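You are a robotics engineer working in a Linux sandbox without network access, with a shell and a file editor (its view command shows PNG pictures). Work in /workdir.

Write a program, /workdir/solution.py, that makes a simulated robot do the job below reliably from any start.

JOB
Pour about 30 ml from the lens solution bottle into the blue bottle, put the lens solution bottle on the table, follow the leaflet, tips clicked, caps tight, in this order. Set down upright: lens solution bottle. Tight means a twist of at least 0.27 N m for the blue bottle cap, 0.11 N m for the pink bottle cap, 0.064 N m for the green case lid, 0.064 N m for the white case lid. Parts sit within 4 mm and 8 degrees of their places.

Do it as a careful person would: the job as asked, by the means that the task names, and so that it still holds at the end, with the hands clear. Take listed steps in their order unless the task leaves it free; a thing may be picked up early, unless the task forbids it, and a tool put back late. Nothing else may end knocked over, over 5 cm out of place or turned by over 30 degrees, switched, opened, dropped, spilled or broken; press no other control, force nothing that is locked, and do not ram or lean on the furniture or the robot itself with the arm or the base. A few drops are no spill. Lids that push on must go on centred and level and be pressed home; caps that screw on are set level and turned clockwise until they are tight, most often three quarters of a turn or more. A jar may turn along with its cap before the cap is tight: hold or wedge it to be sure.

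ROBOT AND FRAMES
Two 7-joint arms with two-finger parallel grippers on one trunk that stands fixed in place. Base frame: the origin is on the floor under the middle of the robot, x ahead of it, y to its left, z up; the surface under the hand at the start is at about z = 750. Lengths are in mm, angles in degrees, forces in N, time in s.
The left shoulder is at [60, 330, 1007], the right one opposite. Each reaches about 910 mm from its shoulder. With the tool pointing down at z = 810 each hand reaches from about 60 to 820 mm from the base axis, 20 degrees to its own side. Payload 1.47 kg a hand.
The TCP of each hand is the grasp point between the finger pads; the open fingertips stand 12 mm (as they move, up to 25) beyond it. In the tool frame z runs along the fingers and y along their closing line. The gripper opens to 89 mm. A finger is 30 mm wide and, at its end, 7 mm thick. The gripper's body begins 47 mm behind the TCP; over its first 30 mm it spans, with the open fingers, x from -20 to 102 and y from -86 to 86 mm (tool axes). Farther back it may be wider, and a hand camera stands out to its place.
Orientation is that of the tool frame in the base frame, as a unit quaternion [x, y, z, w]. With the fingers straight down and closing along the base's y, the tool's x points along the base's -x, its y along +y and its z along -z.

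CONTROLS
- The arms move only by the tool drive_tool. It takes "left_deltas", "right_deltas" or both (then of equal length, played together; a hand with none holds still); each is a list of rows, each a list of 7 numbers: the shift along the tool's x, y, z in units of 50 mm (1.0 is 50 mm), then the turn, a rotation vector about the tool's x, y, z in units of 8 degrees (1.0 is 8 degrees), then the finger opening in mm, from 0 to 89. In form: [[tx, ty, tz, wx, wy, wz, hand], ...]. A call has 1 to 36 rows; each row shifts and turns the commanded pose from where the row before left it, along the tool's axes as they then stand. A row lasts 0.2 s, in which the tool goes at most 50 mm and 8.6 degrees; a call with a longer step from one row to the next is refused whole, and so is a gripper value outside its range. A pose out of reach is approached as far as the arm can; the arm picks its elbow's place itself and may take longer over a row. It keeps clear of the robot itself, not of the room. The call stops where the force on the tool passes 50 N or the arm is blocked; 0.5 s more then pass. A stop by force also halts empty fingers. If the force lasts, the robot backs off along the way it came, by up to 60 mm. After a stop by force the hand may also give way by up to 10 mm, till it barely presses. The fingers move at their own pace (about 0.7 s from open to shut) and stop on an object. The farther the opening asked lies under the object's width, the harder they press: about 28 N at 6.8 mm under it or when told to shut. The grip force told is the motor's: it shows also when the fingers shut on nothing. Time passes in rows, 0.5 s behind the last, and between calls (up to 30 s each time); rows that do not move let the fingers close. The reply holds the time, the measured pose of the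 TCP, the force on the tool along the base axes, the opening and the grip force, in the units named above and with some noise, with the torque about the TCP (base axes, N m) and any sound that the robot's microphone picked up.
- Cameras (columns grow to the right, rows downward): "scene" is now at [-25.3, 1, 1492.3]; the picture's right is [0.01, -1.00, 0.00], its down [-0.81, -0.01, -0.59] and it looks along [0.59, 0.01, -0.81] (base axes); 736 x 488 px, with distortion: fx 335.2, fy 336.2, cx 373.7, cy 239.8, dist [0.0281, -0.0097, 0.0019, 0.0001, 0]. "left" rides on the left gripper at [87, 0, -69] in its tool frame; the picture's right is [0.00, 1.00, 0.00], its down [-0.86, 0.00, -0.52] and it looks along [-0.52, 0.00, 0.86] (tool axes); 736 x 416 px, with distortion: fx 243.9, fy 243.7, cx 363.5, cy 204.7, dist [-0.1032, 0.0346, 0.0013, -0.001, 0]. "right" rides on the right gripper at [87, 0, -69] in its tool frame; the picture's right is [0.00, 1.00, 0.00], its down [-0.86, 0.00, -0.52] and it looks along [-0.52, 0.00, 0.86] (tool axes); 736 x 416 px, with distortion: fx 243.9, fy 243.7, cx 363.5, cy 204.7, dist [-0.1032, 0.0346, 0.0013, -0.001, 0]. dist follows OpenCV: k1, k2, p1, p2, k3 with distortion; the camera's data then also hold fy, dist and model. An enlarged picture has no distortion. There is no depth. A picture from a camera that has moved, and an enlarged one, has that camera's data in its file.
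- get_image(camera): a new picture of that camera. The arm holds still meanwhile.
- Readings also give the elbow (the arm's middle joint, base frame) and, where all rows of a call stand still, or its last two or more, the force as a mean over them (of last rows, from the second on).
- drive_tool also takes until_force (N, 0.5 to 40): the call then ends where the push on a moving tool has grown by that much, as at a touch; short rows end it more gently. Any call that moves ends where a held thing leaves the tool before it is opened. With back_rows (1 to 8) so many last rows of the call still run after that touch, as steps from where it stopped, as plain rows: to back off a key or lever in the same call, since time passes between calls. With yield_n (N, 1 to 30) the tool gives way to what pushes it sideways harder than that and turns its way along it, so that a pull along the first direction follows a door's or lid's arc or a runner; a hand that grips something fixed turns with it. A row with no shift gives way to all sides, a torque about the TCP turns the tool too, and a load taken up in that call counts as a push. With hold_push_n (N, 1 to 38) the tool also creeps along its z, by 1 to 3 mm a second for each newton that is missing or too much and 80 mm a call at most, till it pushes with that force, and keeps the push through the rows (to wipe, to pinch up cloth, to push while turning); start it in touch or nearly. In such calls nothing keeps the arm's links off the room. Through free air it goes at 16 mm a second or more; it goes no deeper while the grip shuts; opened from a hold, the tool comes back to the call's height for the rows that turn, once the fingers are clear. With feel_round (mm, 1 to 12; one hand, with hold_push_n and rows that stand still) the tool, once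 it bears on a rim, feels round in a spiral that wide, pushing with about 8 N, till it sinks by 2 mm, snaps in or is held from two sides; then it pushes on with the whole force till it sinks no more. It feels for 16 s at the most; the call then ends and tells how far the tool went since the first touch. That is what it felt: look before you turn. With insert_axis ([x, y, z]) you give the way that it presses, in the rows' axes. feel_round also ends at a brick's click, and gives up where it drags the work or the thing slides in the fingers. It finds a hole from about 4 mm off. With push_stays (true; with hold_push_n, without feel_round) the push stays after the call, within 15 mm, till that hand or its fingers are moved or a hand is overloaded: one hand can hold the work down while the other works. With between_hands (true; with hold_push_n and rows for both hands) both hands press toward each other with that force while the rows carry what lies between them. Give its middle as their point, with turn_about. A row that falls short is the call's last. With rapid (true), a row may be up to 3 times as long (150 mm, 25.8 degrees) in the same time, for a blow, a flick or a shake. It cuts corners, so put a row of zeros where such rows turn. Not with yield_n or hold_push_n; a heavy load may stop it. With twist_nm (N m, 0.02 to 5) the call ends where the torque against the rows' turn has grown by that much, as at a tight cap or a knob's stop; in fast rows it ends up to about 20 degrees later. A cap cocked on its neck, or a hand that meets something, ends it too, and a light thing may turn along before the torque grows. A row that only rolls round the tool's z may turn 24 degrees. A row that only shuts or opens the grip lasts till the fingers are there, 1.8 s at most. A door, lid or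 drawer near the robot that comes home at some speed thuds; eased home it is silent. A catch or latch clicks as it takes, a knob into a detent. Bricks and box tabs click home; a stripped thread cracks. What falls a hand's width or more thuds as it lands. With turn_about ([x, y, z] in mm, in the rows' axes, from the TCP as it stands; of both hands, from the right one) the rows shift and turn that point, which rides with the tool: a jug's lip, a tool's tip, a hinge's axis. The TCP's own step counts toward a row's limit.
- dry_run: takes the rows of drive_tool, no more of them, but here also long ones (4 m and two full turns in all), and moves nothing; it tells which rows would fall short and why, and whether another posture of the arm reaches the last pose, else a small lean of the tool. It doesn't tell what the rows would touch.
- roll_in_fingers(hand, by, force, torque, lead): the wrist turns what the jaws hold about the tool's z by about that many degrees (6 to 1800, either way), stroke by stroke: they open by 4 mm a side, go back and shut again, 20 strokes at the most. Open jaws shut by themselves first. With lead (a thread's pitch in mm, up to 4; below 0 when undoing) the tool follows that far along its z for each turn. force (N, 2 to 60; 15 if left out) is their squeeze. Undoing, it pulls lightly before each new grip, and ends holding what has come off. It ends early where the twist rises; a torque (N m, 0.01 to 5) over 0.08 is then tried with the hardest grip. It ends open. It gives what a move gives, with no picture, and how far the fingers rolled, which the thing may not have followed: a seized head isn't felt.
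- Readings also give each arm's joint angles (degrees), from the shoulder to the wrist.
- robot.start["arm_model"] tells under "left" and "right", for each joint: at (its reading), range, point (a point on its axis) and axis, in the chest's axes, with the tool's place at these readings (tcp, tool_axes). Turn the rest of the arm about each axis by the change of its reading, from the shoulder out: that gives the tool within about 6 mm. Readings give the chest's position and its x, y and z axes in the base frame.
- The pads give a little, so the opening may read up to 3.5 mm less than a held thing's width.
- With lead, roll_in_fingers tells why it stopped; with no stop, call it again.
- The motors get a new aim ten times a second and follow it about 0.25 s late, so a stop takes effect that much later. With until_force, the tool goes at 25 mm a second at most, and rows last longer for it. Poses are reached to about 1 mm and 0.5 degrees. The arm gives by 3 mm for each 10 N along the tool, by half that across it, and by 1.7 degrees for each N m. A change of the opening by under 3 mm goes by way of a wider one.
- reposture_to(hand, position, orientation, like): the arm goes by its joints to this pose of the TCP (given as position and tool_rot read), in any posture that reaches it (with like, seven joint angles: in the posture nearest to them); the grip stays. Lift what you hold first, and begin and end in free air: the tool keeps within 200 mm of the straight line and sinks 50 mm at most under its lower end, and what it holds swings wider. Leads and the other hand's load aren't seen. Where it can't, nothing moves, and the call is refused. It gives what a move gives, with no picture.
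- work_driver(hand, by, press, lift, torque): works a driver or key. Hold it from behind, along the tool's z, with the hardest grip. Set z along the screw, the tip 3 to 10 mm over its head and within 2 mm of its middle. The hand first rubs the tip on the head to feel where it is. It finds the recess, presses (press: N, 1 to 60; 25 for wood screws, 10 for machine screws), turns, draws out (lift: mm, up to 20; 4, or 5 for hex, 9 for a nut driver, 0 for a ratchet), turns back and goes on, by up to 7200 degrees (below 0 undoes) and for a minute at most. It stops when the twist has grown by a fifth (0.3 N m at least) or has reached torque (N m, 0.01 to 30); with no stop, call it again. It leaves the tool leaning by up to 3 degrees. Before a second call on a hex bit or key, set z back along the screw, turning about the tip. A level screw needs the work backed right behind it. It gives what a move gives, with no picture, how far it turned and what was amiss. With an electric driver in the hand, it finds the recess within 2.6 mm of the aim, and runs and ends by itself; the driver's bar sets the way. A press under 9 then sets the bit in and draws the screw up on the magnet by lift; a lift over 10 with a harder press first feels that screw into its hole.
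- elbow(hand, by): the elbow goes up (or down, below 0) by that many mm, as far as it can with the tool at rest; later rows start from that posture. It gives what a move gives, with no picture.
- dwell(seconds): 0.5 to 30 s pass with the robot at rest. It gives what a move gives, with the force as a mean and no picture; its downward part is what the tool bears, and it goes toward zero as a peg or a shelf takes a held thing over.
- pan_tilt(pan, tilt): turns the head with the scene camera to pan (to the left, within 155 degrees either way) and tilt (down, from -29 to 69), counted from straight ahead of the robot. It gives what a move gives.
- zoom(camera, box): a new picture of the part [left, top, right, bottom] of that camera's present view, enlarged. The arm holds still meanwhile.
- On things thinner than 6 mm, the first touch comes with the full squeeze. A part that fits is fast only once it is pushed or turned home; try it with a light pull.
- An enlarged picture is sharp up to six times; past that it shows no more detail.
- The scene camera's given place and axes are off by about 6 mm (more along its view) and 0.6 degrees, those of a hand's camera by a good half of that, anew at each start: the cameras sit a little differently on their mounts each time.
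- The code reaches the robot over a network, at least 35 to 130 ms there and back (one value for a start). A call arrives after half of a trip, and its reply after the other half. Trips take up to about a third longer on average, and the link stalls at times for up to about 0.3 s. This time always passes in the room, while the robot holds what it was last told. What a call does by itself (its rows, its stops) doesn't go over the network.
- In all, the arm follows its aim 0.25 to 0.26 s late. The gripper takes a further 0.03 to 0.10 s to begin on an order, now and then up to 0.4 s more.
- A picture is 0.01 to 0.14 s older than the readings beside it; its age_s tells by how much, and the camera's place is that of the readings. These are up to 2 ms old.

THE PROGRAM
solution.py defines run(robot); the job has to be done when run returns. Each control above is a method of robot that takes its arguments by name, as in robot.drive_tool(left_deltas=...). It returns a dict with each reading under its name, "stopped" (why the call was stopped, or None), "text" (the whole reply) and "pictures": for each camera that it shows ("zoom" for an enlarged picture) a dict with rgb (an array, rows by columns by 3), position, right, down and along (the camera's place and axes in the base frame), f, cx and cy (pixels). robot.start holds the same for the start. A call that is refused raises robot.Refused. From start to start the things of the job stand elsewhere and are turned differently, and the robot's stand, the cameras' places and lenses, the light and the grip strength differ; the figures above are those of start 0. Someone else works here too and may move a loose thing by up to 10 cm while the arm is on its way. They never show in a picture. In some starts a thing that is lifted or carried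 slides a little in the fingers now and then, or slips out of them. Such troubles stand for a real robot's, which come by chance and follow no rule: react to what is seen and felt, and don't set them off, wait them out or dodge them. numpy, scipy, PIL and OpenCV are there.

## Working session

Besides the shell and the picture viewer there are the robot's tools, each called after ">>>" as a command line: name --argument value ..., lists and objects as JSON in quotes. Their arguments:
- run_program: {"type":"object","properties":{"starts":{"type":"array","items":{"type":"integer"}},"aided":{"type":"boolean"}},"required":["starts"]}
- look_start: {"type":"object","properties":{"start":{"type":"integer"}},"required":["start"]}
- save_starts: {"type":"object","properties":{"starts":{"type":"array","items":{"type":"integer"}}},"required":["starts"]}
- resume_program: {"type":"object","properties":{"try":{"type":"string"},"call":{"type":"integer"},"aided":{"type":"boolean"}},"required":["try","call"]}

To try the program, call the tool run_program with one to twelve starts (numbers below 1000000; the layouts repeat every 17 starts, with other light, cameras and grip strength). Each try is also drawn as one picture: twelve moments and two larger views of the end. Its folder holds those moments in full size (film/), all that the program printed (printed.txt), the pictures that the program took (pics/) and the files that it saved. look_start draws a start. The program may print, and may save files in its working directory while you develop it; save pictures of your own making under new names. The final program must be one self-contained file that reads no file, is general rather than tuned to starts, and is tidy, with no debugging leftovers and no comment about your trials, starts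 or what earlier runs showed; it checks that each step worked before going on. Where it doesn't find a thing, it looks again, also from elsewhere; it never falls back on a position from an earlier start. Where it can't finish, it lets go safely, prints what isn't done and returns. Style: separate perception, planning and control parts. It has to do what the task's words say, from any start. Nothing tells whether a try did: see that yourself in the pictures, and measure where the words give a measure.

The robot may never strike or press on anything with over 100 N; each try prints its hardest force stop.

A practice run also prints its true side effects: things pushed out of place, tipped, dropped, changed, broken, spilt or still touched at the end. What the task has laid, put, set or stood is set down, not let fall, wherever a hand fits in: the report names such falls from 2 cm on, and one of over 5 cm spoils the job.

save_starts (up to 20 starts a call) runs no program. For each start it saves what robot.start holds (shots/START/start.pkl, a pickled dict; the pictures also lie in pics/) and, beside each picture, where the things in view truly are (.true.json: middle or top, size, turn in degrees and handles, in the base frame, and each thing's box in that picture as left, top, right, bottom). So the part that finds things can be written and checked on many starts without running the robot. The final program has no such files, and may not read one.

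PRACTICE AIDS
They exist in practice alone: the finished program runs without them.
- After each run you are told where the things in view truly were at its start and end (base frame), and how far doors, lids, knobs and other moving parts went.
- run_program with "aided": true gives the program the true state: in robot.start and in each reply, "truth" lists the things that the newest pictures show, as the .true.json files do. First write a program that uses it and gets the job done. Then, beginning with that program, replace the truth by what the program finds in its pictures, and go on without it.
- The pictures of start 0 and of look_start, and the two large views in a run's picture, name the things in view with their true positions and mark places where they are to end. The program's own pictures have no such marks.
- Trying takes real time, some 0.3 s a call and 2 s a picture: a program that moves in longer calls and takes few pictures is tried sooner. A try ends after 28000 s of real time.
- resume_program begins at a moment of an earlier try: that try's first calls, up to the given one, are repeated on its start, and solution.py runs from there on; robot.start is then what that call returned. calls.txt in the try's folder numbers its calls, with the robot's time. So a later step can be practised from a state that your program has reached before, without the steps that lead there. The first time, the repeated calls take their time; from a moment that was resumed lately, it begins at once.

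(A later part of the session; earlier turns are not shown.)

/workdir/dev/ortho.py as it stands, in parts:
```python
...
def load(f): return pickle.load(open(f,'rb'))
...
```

```bash
cd /workdir && cat src/d_arm.py && cat dev/dbg.py dev/probe.sh dev/kin.py dev/ortho.py dev/mont.py
```

```text
# =============================================================================
# Control: one arm
# =============================================================================

class Setback(Exception):
    """A step did not work out; the caller may look again and repeat it."""


class Arm:
    """Drives one arm along poses and keeps track of what it has been told."""

    MAX_ROWS = 36

    def __init__(self, robot, name):
        self.robot, self.name = robot, name
        self.read(robot.start)
        self.opening = min(89.0, self.width)
        roll = SIDE[name] * robot.start[name + "_joint angles"][6]
        self.aim = self.measured(azimuth(self.p - SHOULDER[name]) + roll)
        self.told_p, self.told_R, self.doubt = self.p, self.R, 0.5

    def read(self, reply):
        prefix = self.name + "_"
        self.reply = reply
        self.p = np.array(reply[prefix + "position"], float)
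        self.R = Rotation.from_quat(reply[prefix + "tool_rot"]).as_matrix()
        self.width = reply[prefix + "width"]
        self.force = np.array(reply.get(prefix + "mean force", reply[prefix + "wrist_force"]), float)
        self.moment = np.array(reply[prefix + "moment"], float)

    def measured(self, heading_near):
        heading = wrap(azimuth(self.R[:, 1]) + 90.0, heading_near)
        tilt = math.degrees(math.atan2(self.R[:, 2] @ bearing(heading), -self.R[2, 2]))
        return Pose(self.p, heading, tilt)

    def rows(self, path, speed, turn, opening, ease=True):
        """The rows that lead along a path of poses, gently at each leg's ends."""
        rows, last, p, R = [], self.aim, self.told_p, self.told_R
        last = replace(last, p=p)
        for goal in path:
            spin = abs(goal.heading - last.heading) + abs(goal.tilt - last.tilt)
            spin += np.linalg.norm(turn_between(R, last.R))
            count = max(1, math.ceil(max(np.linalg.norm(goal.p - last.p) / speed, spin / turn)))
            shares = np.ones(count)
            if ease and count > 1:
                shares = np.concatenate([[0.35], np.ones(count - 1), [0.5, 0.15]])
            for share in np.cumsum(shares) / shares.sum():
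                pose = last.toward(goal, share)
                rows.append([*(R.T @ (pose.p - p) / 50), *(turn_between(R, pose.R) / 8), opening])
                p, R = pose.p, pose.R
            last = goal
        return [[float(value) for value in row] for row in rows]

    def shortfall(self, path):
        """Why the arm could not follow this path, or None if it can."""
        rows = self.rows(path, 150.0, 30.0, self.opening, ease=False)
        if len(rows) > self.MAX_ROWS:
            rows = self.rows(path, 400.0, 80.0, self.opening, ease=False)
        text = self.robot.dry_run(**{self.name + "_deltas": rows})["text"]
        return None if "every row is in reach" in text else text

    def drive(self, rows, **options):
        """Plays rows; tells whether all of them ran."""
        for first in range(0, len(rows), self.MAX_ROWS):
            self.read(self.robot.drive_tool(**{self.name + "_deltas": rows[first:first + self.MAX_ROWS]}, **options))
            if self.reply["stopped"] or "out of reach" in self.reply["text"]:
                self.forget_aim()
                return False
        return True

    def complaint(self):
        short = [line for line in self.reply["text"].splitlines() if "out of reach" in line]
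        return self.reply["stopped"] or " ".join(short)

    def forget_aim(self):
        self.aim = self.measured(self.aim.heading)
        self.told_p, self.told_R, self.doubt = self.p, self.R, 4.0

    def follow(self, path, speed=40.0, turn=7.5, opening=None, ease=True, **options):
        """Moves along a path; tells whether it got to the end."""
        if opening is not None:
            self.opening = opening
        rows = self.rows(path, speed, turn, self.opening, ease)
        self.aim = path[-1]
        self.told_p, self.told_R = self.aim.p, self.aim.R
        if not self.drive(rows, **options):
            return False
        if np.linalg.norm(self.force) < 5.0:
            self.learn_aim(0.3 + (50 * np.linalg.norm(rows[-1][:3]) / 6) ** 2)
        return True

    def learn_aim(self, noise):
        """In free air the tool scatters about the commanded pose, which shows where that is."""
        gain = self.doubt / (self.doubt + noise)
        self.told_p = self.told_p + gain * (self.p - self.told_p)
        self.told_R = self.told_R @ rot_about(gain * turn_between(self.told_R, self.R))
        self.doubt = (1 - gain) * self.doubt + 0.02

    def move(self, *path, **options):
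        if not self.follow(list(path), **options):
            raise Setback(f"the {self.name} arm was held up: {self.complaint()}")

    def settle(self, pose, within=0.4, tries=6):
        """Repeats small corrections, as the joints stick and slip, till the tool is at the pose."""
        for attempt in range(tries):
            error = pose.p - self.p
            if np.linalg.norm(error[:2]) < within and abs(error[2]) < 1.0:
                return
            self.move(pose.shifted(np.clip(0.6 * error, -0.6, 0.6) * (attempt > 0)), speed=3.0)

    def touch(self, goal, force, speed=1.0):
        """Moves slowly toward a pose; tells whether something was met on the way."""
        start = self.aim
        if self.follow([goal], speed=speed, ease=False, until_force=force):
            return False
        if not self.reply["stopped"]:
            raise Setback(f"the {self.name} arm cannot reach")
        line = unit(goal.p - start.p)
        self.aim = replace(goal, p=start.p + line * (line @ (self.p - start.p)))
        self.told_p, self.told_R, self.doubt = self.aim.p, self.aim.R, 0.3
        return True

    def hold_still(self, count=3, **options):
        return self.drive([[0.0] * 6 + [float(self.opening)]] * count, **options)

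    def grip(self, opening):
        self.opening = opening
        self.hold_still(2)
        return self.width


import pickle,time
np.set_printoptions(precision=2,suppress=True,linewidth=200)
SKIP=('time','left_','right_','chest','head')
def notes(rep): return [l.replace('the commanded pose','cp').replace('the force on the tool changed by as much as was asked','until').replace("now lies on the row's line, as far along as the tool got",'online') for l in rep['text'].split('\n') if not l.startswith(SKIP)]
def show(A,tag,q=False):
    r=A.reply
    print(tag,'t',r['time'],'p',A.p,'err',A.p-A.aim.p,turn_between(A.aim.R,A.R),'F',A.force,'M',A.moment,'w',A.width,r[A.name+'_grip_force'],r[A.name+'_joint angles'] if q else '',*notes(r))
def truth(rep,*names):
    T={t['name']:t for t in rep['truth']}
    for n in names:
        if n in T: print('   TRUTH',*[v for k,v in T[n].items() if k not in('box','size')])
        else: print('   TRUTH no',n)
    return T
CAMP=np.array([87,0,-69.]);CAMR=np.array([[0,1,0],[-.856,0,-.517],[-.517,0,.856]])
def save(pic,name):
    cv2.imwrite(name+'.png',pic['rgb'][:,:,::-1]); pickle.dump(pic,open(name+'.pkl','wb'))
def zoom(A,P,half,name):
    x=CAMR@(A.R.T@(np.array(P)-A.p)-CAMP)
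    u=cv2.projectPoints(x[None],np.zeros(3),np.zeros(3),np.array([[243.9,0,363.5],[0,243.7,204.7],[0,0,1]]),np.array([-0.1032,0.0346,0.0013,-0.001,0]))[0][0,0]
    h=half*243.9/x[2]
    b=np.clip([u[0]-h*1.3,u[1]-h,u[0]+h*1.3,u[1]+h],0,(736,416)*2)
    rep=A.robot.zoom(camera=A.name,box=[float(v) for v in b])
    save({**rep['pictures']['zoom'],'tcp':A.p,'R':A.R,'width':A.width},name);return rep
def dlook(P,d,heading,tilt): return pose_with(CAMP+d*CAMR[2],np.array(P,float),heading,tilt)
#!/bin/bash
# usage: dev/probe.sh < body ; builds solution.py from src modules (without the job's run) + debug helpers + body
cd /workdir; cat $(ls src/*.py | grep -v z_) dev/dbg.py - > solution.py
import numpy as np,pickle
from scipy.spatial.transform import Rotation as Rot
d0=pickle.load(open('/workdir/shots/0/start.pkl','rb'))
def Rz(d): return Rot.from_euler('z',d,degrees=True).as_matrix()
def Ry(d): return Rot.from_euler('y',d,degrees=True).as_matrix()
def Rx(d): return Rot.from_euler('x',d,degrees=True).as_matrix()
DOWN=np.array([[-1,0,0],[0,1,0],[0,0,-1.]])
class Kin:
    def __init__(s,m):
        s.q0=np.array(m['at']);s.P=np.array(m['point'])+[0,0,1007];s.A=np.array(m['axis']);s.A/=np.linalg.norm(s.A,axis=1)[:,None]
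        s.t=np.array(m['tcp'])+[0,0,1007];s.R=np.array(m['tool_axes']).T;s.rng=np.array(m['range'])
    def fk(s,q):
        R=np.eye(3);t=np.zeros(3);Ps=[];As=[]
        Rs=Rot.from_rotvec(s.A*np.radians(np.array(q)-s.q0)[:,None]).as_matrix()
        for i in range(7):
            Ps.append(R@s.P[i]+t);As.append(R@s.A[i])
            t=t+R@(s.P[i]-Rs[i]@s.P[i]);R=R@Rs[i]
        return R@s.t+t,R@s.R,np.array(Ps),np.array(As)
K={h:Kin(d0['arm_model'][h]) for h in('left','right')}
if __name__=='__main__':
    np.set_printoptions(precision=2,suppress=True)
    for h in K:
        print(h,*K[h].fk(np.zeros(7)),sep='\n')
    print(K['right'].fk([169.6, -107.1, -11.1, 109.0, -82.6, 155.5, -175.4])[0],[427.2, -186.6, 1087.4])
    print(K['left'].fk([50.2, -9.4, -20.6, 129.0, -3.8, 59.8, -148.3])[0],[427.0, 129.8, 952.2])
    for s in range(17):
        d=pickle.load(open(f'/workdir/shots/{s}/start.pkl','rb'))
        print(s,*[K[h].fk(d[h+'_joint angles'])[0]-d[h+'_position'] for h in K],d['left_joint angles'],d['right_joint angles'])
import numpy as np,cv2,pickle
def projp(pic,P):
    d=np.asarray(P,float)-pic['position']
    x=d@pic['right'];y=d@pic['down'];z=d@pic['along']
    x=x/z;y=y/z
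    if 'dist' in pic:
        k1,k2,p1,p2,k3=pic['dist'];r2=x*x+y*y;g=1+k1*r2+k2*r2*r2+k3*r2**3
        x,y=x*g+2*p1*x*y+p2*(r2+2*x*x),y*g+p1*(r2+2*y*y)+2*p2*x*y
    return np.stack([x*pic['f']+pic['cx'],y*pic.get('fy',pic['f'])+pic['cy']],-1)
def ortho(pic,O,U,V,ur,vr,s,grid=10,gamma=1):
    """plane through O; U to the right, V up."""
    us=np.arange(ur[0],ur[1],1/s);vs=np.arange(vr[1],vr[0],-1/s)
    P=np.array(O,float)+us[None,:,None]*np.array(U,float)+vs[:,None,None]*np.array(V,float)
    uv=projp(pic,P).astype(np.float32)
    im=cv2.remap(np.ascontiguousarray(pic['rgb'][:,:,::-1]),uv[...,0],uv[...,1],cv2.INTER_CUBIC)
    if gamma!=1: im=(255*(im/255.)**gamma).astype(np.uint8)
    if grid:
        ov=im.copy()
        for u in range(int(np.ceil(ur[0]/grid))*grid,int(ur[1]),grid):
            x=int(round((u-ur[0])*s));cv2.line(ov,(x,0),(x,im.shape[0]),(0,255,255) if u==0 else (255,255,0),1)
        for v in range(int(np.ceil(vr[0]/grid))*grid,int(vr[1]),grid):
            y=int(round((vr[1]-v)*s));cv2.line(ov,(0,y),(im.shape[1],y),(0,255,255) if v==0 else (255,255,0),1)
        im=cv2.addWeighted(im,.7,ov,.3,0)
        g2=grid*2
        for u in range(int(np.ceil(ur[0]/g2))*g2,int(ur[1]),g2): cv2.putText(im,str(u),(int((u-ur[0])*s),12),0,.4,(0,0,255),1)
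        for v in range(int(np.ceil(vr[0]/g2))*g2,int(vr[1]),g2): cv2.putText(im,str(v),(0,int((vr[1]-v)*s)),0,.4,(0,0,255),1)
    return im
def load(f): return pickle.load(open(f,'rb'))
def tile(ims,cols,out='/workdir/pics/t.png'):
    h=max(i.shape[0] for i in ims);w=max(i.shape[1] for i in ims)
    W=np.zeros((h*((len(ims)+cols-1)//cols),w*cols,3),np.uint8)
    for k,i in enumerate(ims): W[(k//cols)*h:(k//cols)*h+i.shape[0],(k%cols)*w:(k%cols)*w+i.shape[1]]=i
    cv2.imwrite(out,W)
import sys
from PIL import Image
# usage: mont.py cols scale rot files...
cols=int(sys.argv[1]);sc=float(sys.argv[2]);rot=int(sys.argv[3]);fs=sys.argv[4:]
ims=[Image.open(f).convert('RGB').rotate(rot) for f in fs]
ims=[i.resize((int(i.width*sc),int(i.height*sc)),Image.LANCZOS) for i in ims]
w=max(i.width for i in ims);h=max(i.height for i in ims)
W=Image.new('RGB',(w*cols,h*((len(ims)+cols-1)//cols)))
for k,i in enumerate(ims): W.paste(i,((k%cols)*w,(k//cols)*h))
W.save('/workdir/pics/t.png')
POUR (run 012): left hand side grasp, camera ON TOP: Rg=Rz(az)@Ry(-(90-20))@DOWN@Rz(180), 72 above table; tip about closing axis; right cam watches at el 25. weight 2.95N, onset ~79deg, ~12ml/deg; slow flow dribbles back ~10mm along the neck. Level visible in blue bottle.
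dry_run reply text: 'every row is in reach' | 'left hand would fall short: ...'. drive: '<hand> hand out of reach' in text.
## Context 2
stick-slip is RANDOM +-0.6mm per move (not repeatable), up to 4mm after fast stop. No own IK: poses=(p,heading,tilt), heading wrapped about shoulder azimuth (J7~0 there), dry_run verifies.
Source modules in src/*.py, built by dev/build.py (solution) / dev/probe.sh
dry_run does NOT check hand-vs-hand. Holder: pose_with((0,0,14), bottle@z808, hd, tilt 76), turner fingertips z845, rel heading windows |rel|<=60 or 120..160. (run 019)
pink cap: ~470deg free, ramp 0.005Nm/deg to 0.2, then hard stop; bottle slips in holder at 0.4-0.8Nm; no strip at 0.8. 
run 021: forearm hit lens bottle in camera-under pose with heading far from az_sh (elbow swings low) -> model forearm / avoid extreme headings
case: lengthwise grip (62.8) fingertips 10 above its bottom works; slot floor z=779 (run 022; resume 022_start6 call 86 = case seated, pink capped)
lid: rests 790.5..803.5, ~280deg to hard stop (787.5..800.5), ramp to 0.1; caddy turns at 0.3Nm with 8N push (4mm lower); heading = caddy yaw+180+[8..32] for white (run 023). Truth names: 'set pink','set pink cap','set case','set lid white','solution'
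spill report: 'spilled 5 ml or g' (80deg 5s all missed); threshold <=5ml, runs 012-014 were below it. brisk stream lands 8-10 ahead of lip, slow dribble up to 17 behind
```

View /workdir/start0/pics/000_scene.png

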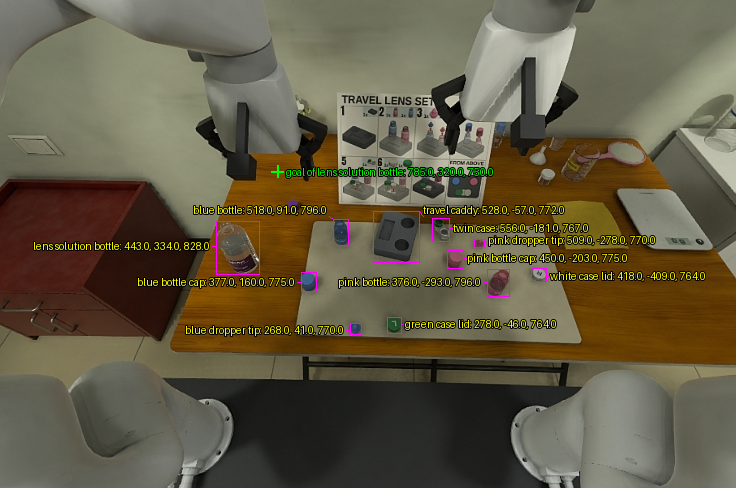

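```bash
cd /workdir && cat solution.py | sed -n '290,400p'; ls runs/025_start2 runs/025_start10; cat shots/0/pics/*scene*.true.json | head -c 3500
```

```text
def dlook(P,d,heading,tilt): return pose_with(CAMP+d*CAMR[2],np.array(P,float),heading,tilt)
def keep(A,rep,key,name):
    pic=rep['pictures'][key]
    ok,buf=cv2.imencode('.png',pic['rgb'][:,:,::-1])
    pickle.dump({**pic,'rgb':None,'png':buf,'tcp':A.p,'R':A.R,'width':A.width,'hand':A.name,'truth':rep['truth']},open(name+'.pk','wb'))
def wide(A,name): 
    rep=A.robot.get_image(camera=A.name);keep(A,rep,A.name,name);return rep
def zm(A,P,half,name):
    x=CAMR@(A.R.T@(np.array(P)-A.p)-CAMP)
    u=cv2.projectPoints(x[None],np.zeros(3),np.zeros(3),np.array([[243.9,0,363.5],[0,243.7,204.7],[0,0,1]]),np.array([-0.1032,0.0346,0.0013,-0.001,0]))[0][0,0]
    h=half*243.9/x[2]
    b=np.clip([u[0]-h*1.3,u[1]-h,u[0]+h*1.3,u[1]+h],0,(736,416)*2)
    keep(A,A.robot.zoom(camera=A.name,box=[float(v) for v in b]),'zoom',name)
def run(robot):
    t0=time.time()
    arms={n:Arm(robot,n) for n in('left','right')}
    T={t['name']:t for t in robot.start['truth']}
    park={n:Pose(vec(250,560*SIDE[n],1150),0) for n in arms}
    for n,A in arms.items(): A.move(Pose(vec(330,300*SIDE[n],1150),-60*SIDE[n]),park[n]);show(A,'park',1)
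    for n,A in arms.items():
        for k,(x,y) in enumerate(((430,400),(450,130),(400,-130))):
            A.move(pose_with(CAMP,vec(x,y*SIDE[n],1180),0,31));T.update({t['name']:t for t in wide(A,'s_%s%d'%(n,k))['truth']})
        C=at_height(T['travel caddy']['centre'],786);az=azimuth(C-SHOULDER[n])
        for k,(dh,tilt,d) in enumerate(((-90,5,270),(0,50,260),(0,20,330),(90,5,270))):
            A.move(dlook(C,d,az+dh,tilt));zm(A,C,95,'c_%s%d'%(n,k));show(A,'cal',1)
        A.move(A.aim.at_height(1000))
        for name,t in T.items():
            if name.split()[0] in('blue','pink','green','white','twin') and (t['centre'][1]>-30)==(n=='left') and 'foot_top_z' in t and t['centre'][0]<680:
                P=np.array(t['centre']);top=t['foot_top_z'][1];az=azimuth(P-SHOULDER[n])
                G=Pose(at_height(P,max(top,800)+50),az+(70 if az>0 else -70))
                A.move(G.at_height(950),G,opening=55 if name!='twin case' else 75);zm(A,P,(top-758)*.3+(30 if name!='twin case' else 45),'p_'+name.replace(' ','_'));A.move(G.at_height(950))
        if n=='left':
            P=np.array(T['lens solution bottle']['centre'])
            A.move(A.aim.at_height(1100))
            for k,(hd,tilt,d) in enumerate(((0,31,330),(-60,70,300),(-20,60,300))):
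                A.move(dlook(P,d,hd,tilt),opening=89);zm(A,P,95,'l_%d'%k);show(A,'lens',1)
        A.move(A.aim.at_height(1100),park[n])
    print('real',time.time()-t0)
runs/025_start10:
c_left0.pk
c_left1.pk
c_left2.pk
c_left3.pk
c_right0.pk
c_right1.pk
c_right2.pk
c_right3.pk
calls.txt
film
film.png
l_0.pk
l_1.pk
l_2.pk
p_blue_bottle.pk
p_blue_bottle_cap.pk
p_blue_dropper_tip.pk
p_green_case_lid.pk
p_pink_bottle.pk
p_pink_bottle_cap.pk
p_pink_dropper_tip.pk
p_twin_case.pk
p_white_case_lid.pk
pics
printed.txt
s_left0.pk
s_left1.pk
s_left2.pk
s_right0.pk
s_right1.pk
s_right2.pk
solution.py

runs/025_start2:
c_left0.pk
c_left1.pk
c_left2.pk
c_left3.pk
c_right0.pk
c_right1.pk
c_right2.pk
c_right3.pk
calls.txt
film
film.png
l_0.pk
l_1.pk
l_2.pk
p_blue_bottle.pk
p_blue_bottle_cap.pk
p_blue_dropper_tip.pk
p_green_case_lid.pk
p_pink_bottle.pk
p_pink_bottle_cap.pk
p_pink_dropper_tip.pk
p_twin_case.pk
p_white_case_lid.pk
pics
printed.txt
s_left0.pk
s_left1.pk
s_left2.pk
s_right0.pk
s_right1.pk
s_right2.pk
solution.py
{"time_s": 0.0, "things": [{"name": "lens solution bottle", "centre": [443.0, 334.0, 828.0], "size": [67.0, 67.0, 157.0], "yaw": -104.0, "tilt": 0, "foot_top_z": [750.0, 907.0], "box": [216, 221, 259, 274]}, {"name": "blue bottle", "centre": [518.0, 91.0, 796.0], "size": [36.0, 36.0, 76.0], "yaw": 172.0, "tilt": 0, "foot_top_z": [758.0, 834.0], "box": [333, 219, 348, 245]}, {"name": "table", "top": [665.0, -20.0, 750.0], "size": [860.0, 380.0], "yaw": -90.0}, {"name": "travel caddy", "centre": [528.0, -57.0, 772.0], "size": [136.0, 100.0, 28.0], "yaw": 166.0, "tilt": 0, "foot_top_z": [758.0, 786.0], "box": [373, 211, 419, 262]}, {"name": "pink bottle", "centre": [376.0, -293.0, 796.0], "size": [36.0, 36.0, 76.0], "yaw": -144.0, "tilt": 0, "foot_top_z": [758.0, 834.0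], "box": [487, 269, 509, 296]}, {"name": "twin case", "centre": [556.0, -181.0, 767.0], "size": [68.0, 28.0, 18.0], "yaw": -163.0, "tilt": 0, "foot_top_z": [758.0, 776.0], "box": [432, 218, 449, 241]}, {"name": "blue dropper tip", "centre": [268.0, 41.0, 770.0], "size": [24.0, 24.0, 24.0], "yaw": -136.0, "tilt": 0, "foot_top_z": [758.0, 782.0], "box": [350, 323, 361, 334]}, {"name": "blue bottle cap", "centre": [377.0, 160.0, 775.0], "size": [32.0, 32.0, 34.0], "yaw": -54.0, "tilt": 0, "foot_top_z": [758.0, 792.0], "box": [301, 272, 316, 291]}, {"name": "pink dropper tip", "centre": [509.0, -278.0, 770.0], "size": [24.0, 24.0, 24.0], "yaw": -179.0, "tilt": 0, "foot_top_z": [758.0, 782.0], "box": [474, 239, 484, 247]}, {"name": "pink bottle cap", "centre": [450.0, -203.0, 775.0], "size": [32.0, 32.0, 34.0], "yaw": 153.0, "tilt": 0, "foot_top_z": [758.0, 792.0], "box": [447, 250, 463, 268]}, {"name": "green case lid", "centre": [278.0, -46.0, 764.0], "size": [31.0, 31.0, 13.0], "yaw": 96.0, "tilt": 0, "foot_top_z": [758.0, 771.0], "box": [387, 317, 401, 333]}, {"name": "white case lid", "centre": [418.0, -409.0, 764.0], "size": [31.0, 31.0, 13.0], "yaw": 57.0, "tilt": 0, "foot_top_z": [758.0, 771.0], "box": [531, 268, 546, 281]}]}
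```

```bash
cd /workdir && cat > dev/pk.py <<'EOF'
import pickle,cv2,numpy as np,glob,sys
def loadpk(f):
    p=pickle.load(open(f,'rb'))
    if p.get('rgb') is None: p['rgb']=cv2.imdecode(p['png'],1)[:,:,::-1].copy()
    return p
def tile(ims,cols,out='/workdir/pics/t.png',scale=1):
    if scale!=1: ims=[cv2.resize(i,None,fx=scale,fy=scale,interpolation=cv2.INTER_AREA if scale<1 else cv2.INTER_CUBIC) for i in ims]
    h=max(i.shape[0] for i in ims);w=max(i.shape[1] for i in ims)
    W=np.zeros((h*((len(ims)+cols-1)//cols),w*cols,3),np.uint8)
    for k,i in enumerate(ims): W[(k//cols)*h:(k//cols)*h+i.shape[0],(k%cols)*w:(k%cols)*w+i.shape[1]]=i
    cv2.imwrite(out,W[:,:,::-1])
if __name__=='__main__':
    tile([loadpk(f)['rgb'] for f in sys.argv[4:]],int(sys.argv[2]),'/workdir/pics/'+sys.argv[1]+'.png',float(sys.argv[3]))
EOF
python dev/pk.py a 2 1 runs/025_start2/s_{left,right}0.pk runs/025_start2/s_{left,right}1.pk runs/025_start2/s_{left,right}2.pk
python dev/pk.py b 4 .6 runs/025_start2/c_*.pk runs/025_start2/l_*.pk
python dev/pk.py c 3 .7 runs/025_start2/p_*.pk
python -c "
import sys;sys.path.insert(0,'dev')
from pk import *
for f in ['s_left0','c_left0','p_blue_bottle']:
    p=loadpk('runs/025_start2/'+f+'.pk');print({k:(v if k not in('rgb','png','truth') else getattr(v,'shape',None)) for k,v in p.items()})
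"
```

```text
{'position': array([ 428.2,  400.5, 1179.8]), 'right': array([ 0.0027, -1.    , -0.0028]), 'down': array([-1.    , -0.0027,  0.0044]), 'along': array([-0.0044,  0.0028, -1.    ]), 'f': 243.9, 'cx': 363.5, 'cy': 204.7, 'fy': 243.7, 'dist': array([-0.1032,  0.0346,  0.0013, -0.001 ,  0.    ]), 'model': 'radial', 'age_s': 0.032, 'rgb': (416, 736, 3), 'png': (373632,), 'tcp': array([ 389.9,  399.8, 1075.6]), 'R': array([[ 8.58495500e-01,  5.31971805e-04,  5.12820820e-01],
       [-5.31971805e-04, -9.99998000e-01,  1.92789782e-03],
       [ 5.12820820e-01, -1.92789782e-03, -8.58493500e-01]]), 'width': 88.9, 'hand': 'left', 'truth': None}
{'position': array([ 296.4,  -91.2, 1028.9]), 'right': array([-0.6902,  0.7236, -0.0054]), 'down': array([0.6477, 0.6211, 0.4413]), 'along': array([ 0.3226,  0.301 , -0.8974]), 'f': 570.6, 'cx': 365.2, 'cy': 209.7, 'age_s': 0.053, 'rgb': (416, 736, 3), 'png': (339377,), 'tcp': array([355.5, -37.3, 952.3]), 'R': array([[-0.72313834, -0.68817286, -0.05906819],
       [-0.68536466,  0.72553251, -0.06227242],
       [ 0.08571009, -0.00454832, -0.99630974]]), 'width': 88.9, 'hand': 'left', 'truth': None}
{'position': array([341.6,  23.9, 953.7]), 'right': array([-0.9611,  0.2762,  0.0015]), 'down': array([0.2377, 0.8242, 0.5141]), 'along': array([ 0.1407,  0.4945, -0.8577]), 'f': 693.5, 'cx': 370.5, 'cy': 230.7, 'age_s': 0.025, 'rgb': (416, 736, 3), 'png': (313009,), 'tcp': array([366.1, 106. , 884.4]), 'R': array([[-0.27999488, -0.95999616, -0.00319999],
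       [-0.95999616,  0.28000288, -0.00239999],
       [ 0.00319999,  0.00239999, -0.999992  ]]), 'width': 54.7, 'hand': 'left', 'truth': None}
```

View /workdir/pics/a.png

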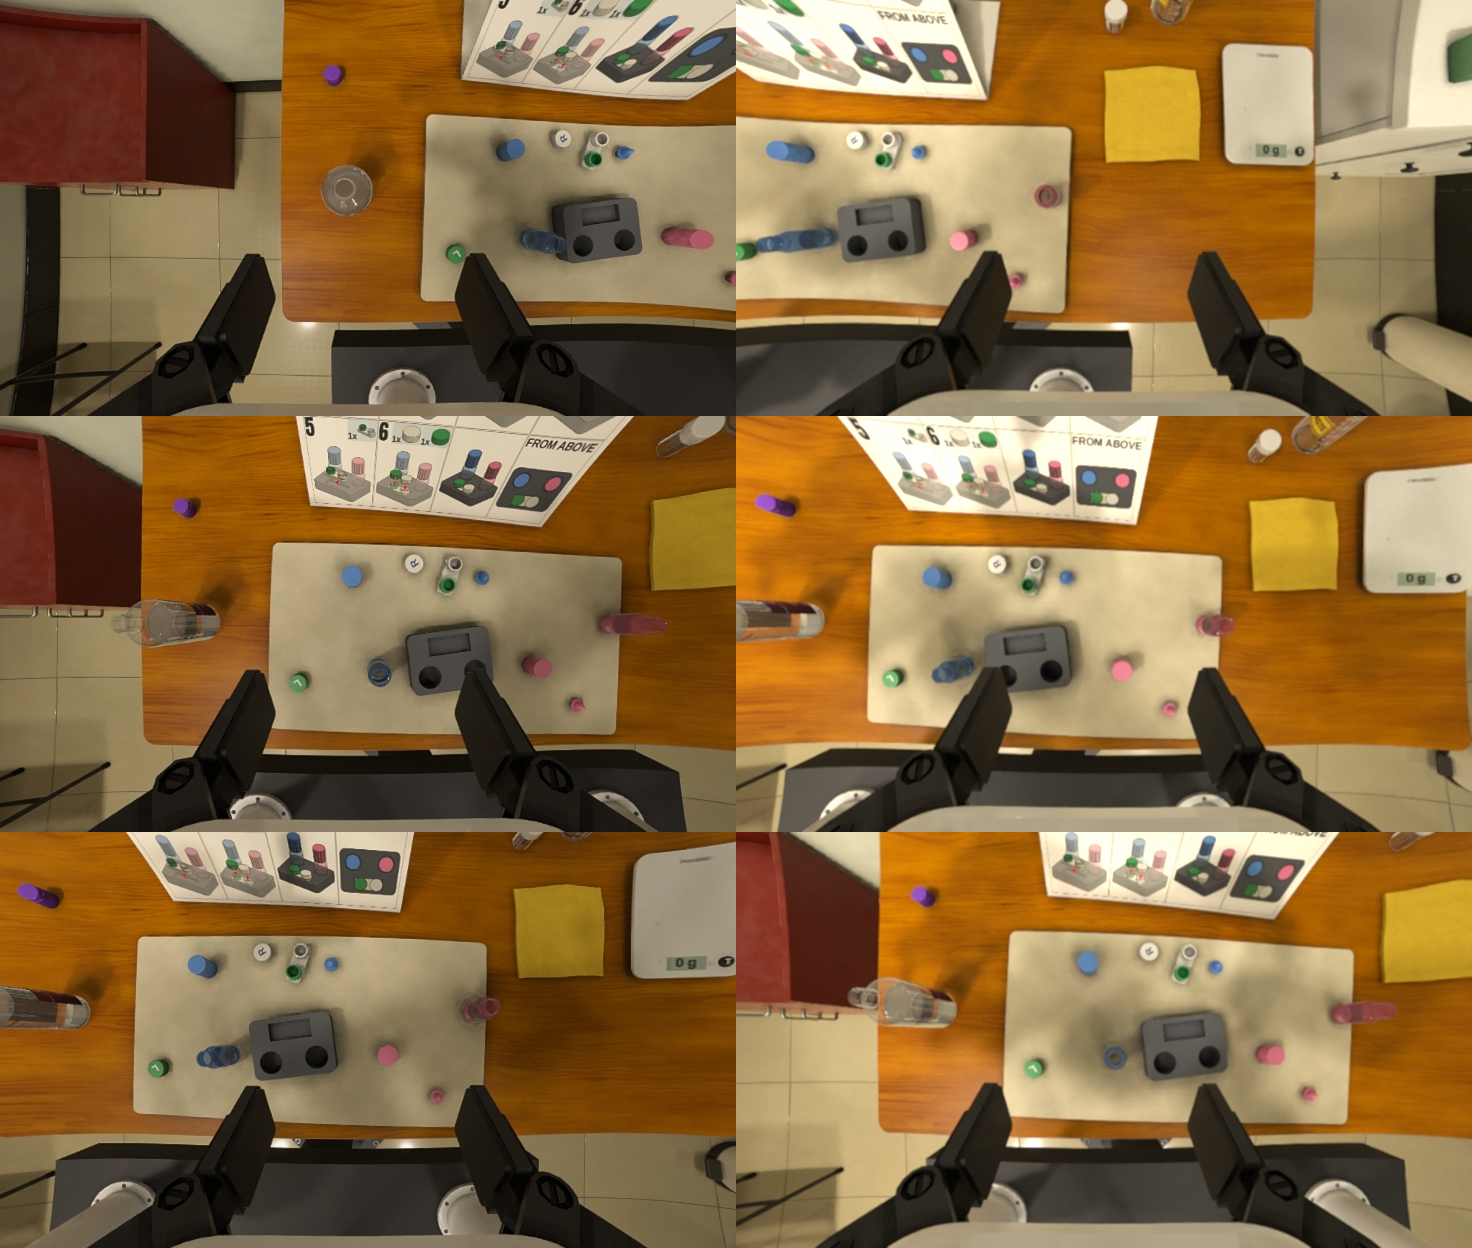

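View /workdir/pics/b.png

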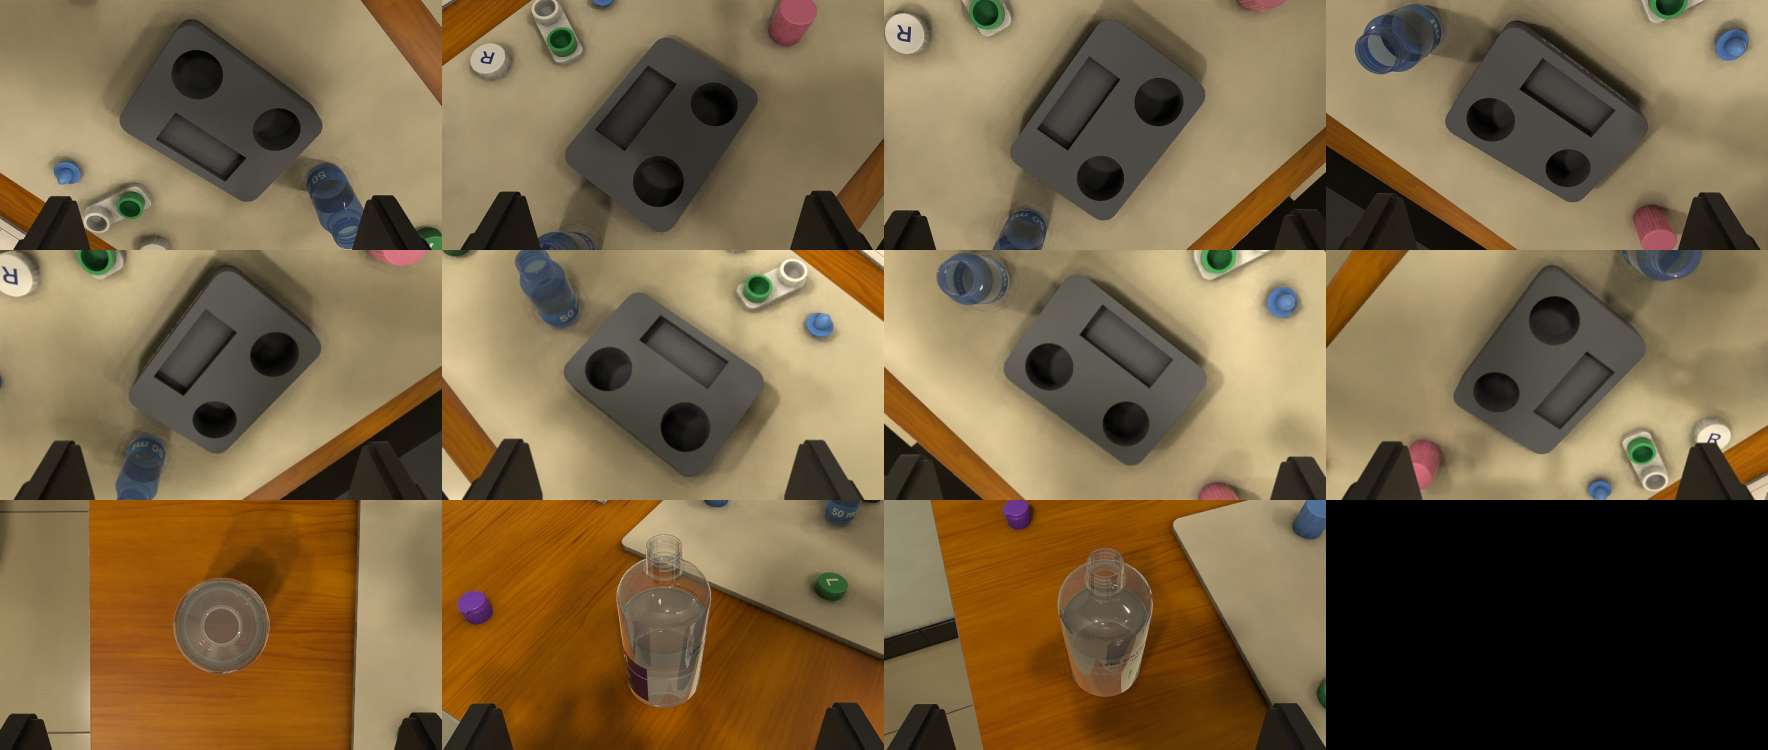

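View /workdir/pics/c.png

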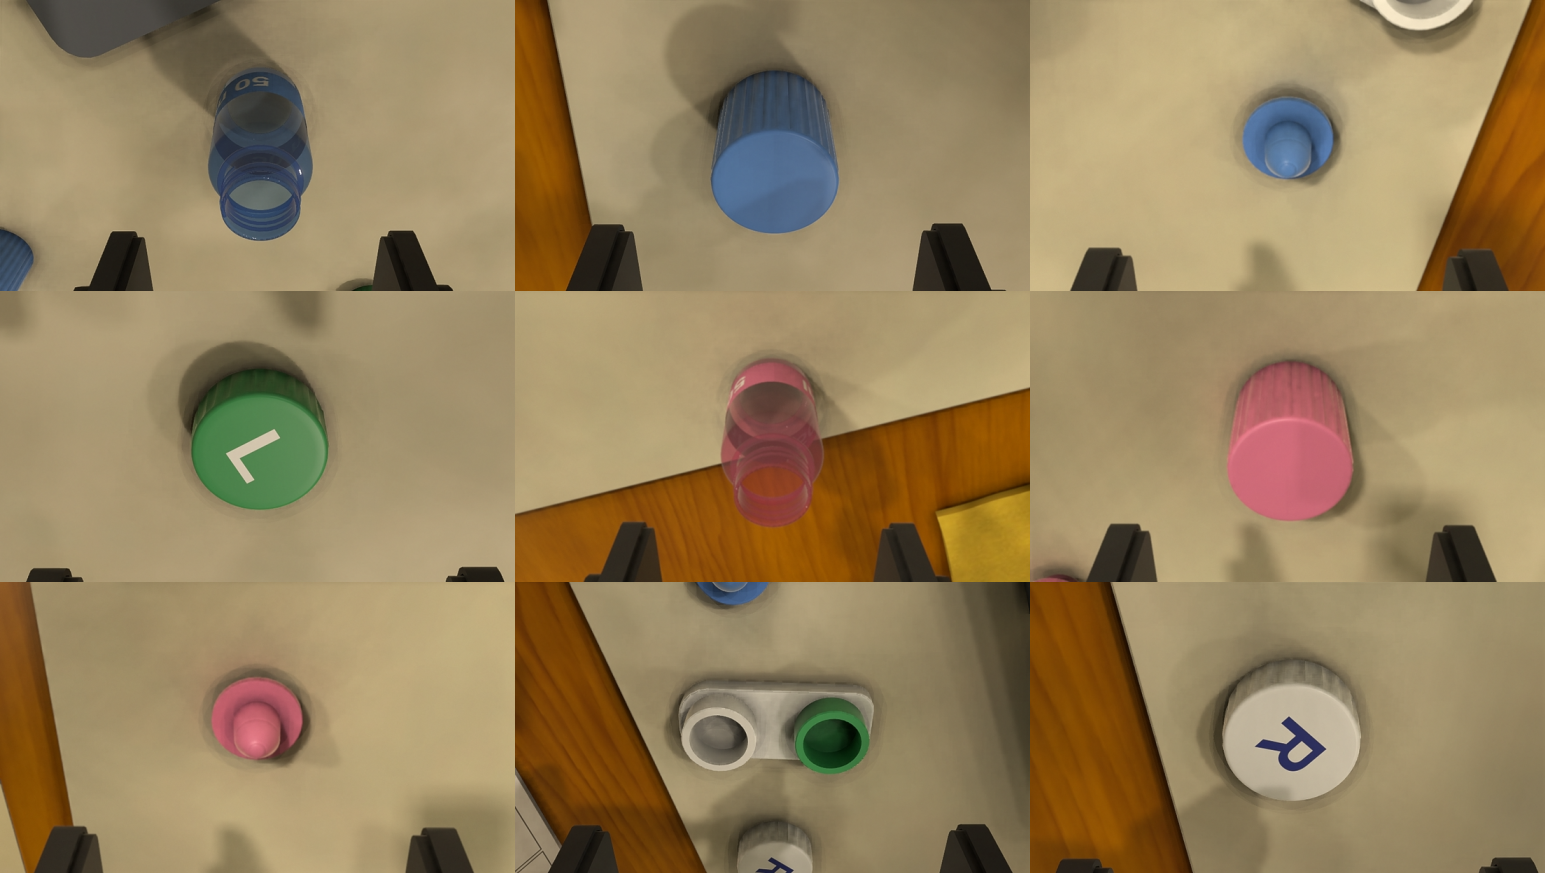

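```bash
cd /workdir && cat > dev/layouts.py <<'EOF'
import json,glob,numpy as np
def things(s):
    T={}
    for f in glob.glob(f'/workdir/shots/{s}/pics/*.true.json')+glob.glob(f'/workdir/shots/{s+17}/pics/*.true.json'):
        for t in json.load(open(f))['things']: T.setdefault(t['name'],t)
    return T
NAMES=['lens solution bottle','travel caddy','blue bottle','pink bottle','blue dropper tip','pink dropper tip','blue bottle cap','pink bottle cap','twin case','green case lid','white case lid']
if __name__=='__main__':
    alln=set()
    for s in range(17):
        T=things(s);alln|=set(T)
        print(s,' '.join('%d,%d'%tuple(T[n]['centre'][:2])+('/%d'%T[n]['yaw'] if n in('travel caddy','twin case') else '') if n in T else '-' for n in NAMES),'|',[ (n[:7],t.get('centre',t.get('top')),t['yaw']) for n,t in T.items() if 'leaf' in n])
    print(alln)
EOF
python dev/layouts.py; python dev/kin.py | head -50; python - <<'EOF'
import pickle
d=pickle.load(open('/workdir/shots/0/start.pkl','rb'))
print(d['arm_model']['left']['range'])
EOF
```

```text
0 443,334 528,-57/166 518,91 376,-293 268,41 509,-278 377,160 450,-203 556,-181/-163 278,-46 418,-409 | []
1 431,258 382,-191/47 397,-56 318,31 285,139 443,-312 480,2 264,-352 557,-108/-14 556,-19 527,-242 | []
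2 447,423 383,-11/97 367,107 443,-317 522,-73 296,-254 520,150 368,-167 526,-16/-19 342,243 545,46 | []
3 408,343 549,-150/91 417,-125 300,-69 423,246 443,0 461,191 373,-250 524,197/-84 577,-29 499,71 | []
4 367,255 543,-29/-93 365,-92 416,-226 554,-148 457,-357 435,130 291,-157 504,-285/67 392,-148 257,-61 | []
5 488,308 459,-80/85 366,-18 618,-169 463,62 352,-371 535,89 562,-224 571,181/160 474,165 431,-270 | []
6 385,372 317,-65/-118 511,87 496,-308 285,215 505,-194 515,146 332,-276 479,17/34 332,249 424,-104 | [('leaflet', [715.0, -70.0, 883.0], -94.0)]
7 445,311 368,-164/23 441,19 260,-314 268,18 363,-399 337,81 395,-322 555,-127/-86 339,-294 531,-269 | []
8 384,340 337,-72/15 279,136 286,61 556,91 477,-236 283,233 267,-216 529,210/132 499,78 339,-362 | []
9 443,310 366,-95/-92 421,6 342,108 512,-16 294,-271 269,-13 528,-247 532,-89/127 345,204 466,-160 | []
10 498,467 419,-11/-90 330,-29 318,73 274,206 345,-280 530,75 622,42 538,181/-45 577,-117 480,-249 | []
11 523,463 444,57/161 607,362 657,90 398,156 606,-204 533,330 373,-184 625,189/127 604,-124 563,75 | []
12 534,370 426,-85/-130 593,122 537,-342 648,33 633,-299 557,191 611,-155 615,-66/-21 401,117 464,-310 | []
13 409,348 360,-129/-177 576,-11 438,4 291,199 383,-288 420,218 461,-349 523,-207/-169 324,-2 523,48 | []
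14 398,319 353,-125/-91 263,9 253,-177 504,59 318,-241 536,6 295,-317 519,-135/-173 505,-306 446,-122 | []
15 442,316 380,-67/-16 332,-196 571,-245 335,44 524,-85 585,-143 318,-288 595,25/-105 319,136 425,-230 | []
16 449,402 283,-45/-88 318,138 459,85 496,216 354,-332 529,-61 536,53 548,-172/-2 444,167 377,128 | []
{'pink dropper tip', 'twin case', 'leaflet', 'lens solution bottle flip lid', 'travel caddy', 'blue bottle', 'lens solution bottle', 'table', 'green case lid', 'lens solution bottle cap', 'pink bottle', 'white case lid', 'cream work board', 'pink bottle cap', 'blue dropper tip', 'blue bottle cap'}
left
[ -40.89  329.96 1889.36]
[[-1.  0.  0.]
 [-0. -1.  0.]
 [ 0.  0.  1.]]
[[  60.    330.   1007.  ]
 [  60.    330.   1007.  ]
 [  60.    330.   1300.  ]
 [ 112.5   329.99 1300.02]
 [  35.09  330.01 1642.55]
 [  35.09  330.01 1642.55]
 [ -40.91  329.95 1739.56]]
[[ 0.  0. -1.]
 [-0.  1.  0.]
 [-0. -0. -1.]
 [-0.  1. -0.]
 [-0. -0. -1.]
 [-0.  1. -0.]
 [-0. -0. -1.]]
right
[ -40.95 -330.05 1889.34]
[[-1.  0.  0.]
 [-0. -1. -0.]
 [ 0. -0.  1.]]
[[  60.   -330.   1007.  ]
 [  60.   -330.   1007.  ]
 [  60.04 -329.96 1300.03]
 [ 112.53 -330.06 1300.01]
 [  35.04 -329.99 1642.54]
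 [  35.04 -329.99 1642.54]
 [ -40.96 -330.04 1739.54]]
[[ 0.  0.  1.]
 [-0.  1.  0.]
 [ 0. -0.  1.]
 [-0.  1.  0.]
 [ 0. -0.  1.]
 [-0.  1.  0.]
 [ 0. -0.  1.]]
[ 427.13 -186.25 1087.21] [427.2, -186.6, 1087.4]
[426.92 129.14 952.22] [427.0, 129.8, 952.2]
0 [-0.4  -0.16  0.32] [0.03 0.51 0.33] [48.6, -23.5, -13.2, 109.1, -5.2, 93.8, -143.9] [65.1, -21.3, -24.4, 96.4, -8.8, 102.9, -139.8]
1 [-0.21 -0.27 -0.4 ] [ 0.02 -0.37  0.03] [49.4, -13.8, -11.7, 94.4, -2.8, 99.2, -142.4] [65.7, -21.1, -24.8, 97.7, -8.9, 101.5, -139.3]
2 [-0.22  0.24 -0.38] [ 0.08  0.38 -0.03] [68.9, -35.9, -25.6, 105.3, -15.4, 107.3, -136.9] [55.7, -18.4, -17.1, 104.2, -5.3, 93.4, -140.9]
3 [-0.41 -0.2  -0.23] [-0.19 -0.31 -0.13] [54.6, -33.8, -18.9, 116.6, -10.5, 95.7, -142.3] [57.3, -15.7, -18.5, 93.2, -5.0, 101.7, -141.5]
4 [0.04 0.2  0.03] [-0.13  0.78  0.48] [32.3, -7.0, 4.7, 83.8, 0.6, 103.2, -142.9] [64.6, -38.5, -24.9, 118.7, -15.3, 96.8, -137.3]
5 [-0.09  0.28  0.08] [ 0.13 -0.27 -0.19] [53.8, -32.8, -18.5, 118.1, -10.0, 93.3, -142.4] [61.6, -29.3, -22.9, 113.3, -11.0, 94.0, -139.3]
6 [ 0.21  0.5  -0.02] [-0.1   0.61 -0.14] [45.4, -28.4, -22.8, 117.8, -10.6, 88.7, -154.6] [39.3, -12.1, -1.1, 104.4, -0.2, 87.7, -141.8]
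7 [ 0.26  0.14 -0.12] [0.24 0.06 0.58] [50.1, -16.6, -12.5, 101.7, -3.6, 94.5, -142.2] [84.1, -41.0, -44.6, 115.0, -27.6, 95.9, -135.7]
8 [ 0.04  0.58 -0.24] [ 0.03  0.13 -0.44] [51.1, -32.1, -26.8, 116.8, -13.9, 92.4, -152.6] [49.0, -12.9, -11.3, 92.7, -2.5, 100.0, -142.4]
9 [0.34 0.32 0.23] [ 0.18  0.12 -0.09] [66.1, -38.2, -25.4, 115.7, -15.6, 99.3, -136.9] [52.5, -16.8, -14.2, 103.6, -4.1, 92.7, -141.3]
[[-175.0, 175.0], [-116.0, 118.0], [-175.0, 175.0], [-3.0, 181.0], [-175.0, 175.0], [-95.0, 178.0], [-175.0, 175.0]]
```

```bash
cd /workdir && python dev/pk.py a 3 .8 runs/025_start{0,1,3,4,10}/s_left1.pk runs/025_start10/s_left0.pk runs/025_start{0,1,3,4}/s_left0.pk runs/025_start10/s_right{1,0}.pk
```

```text
(no output)
```

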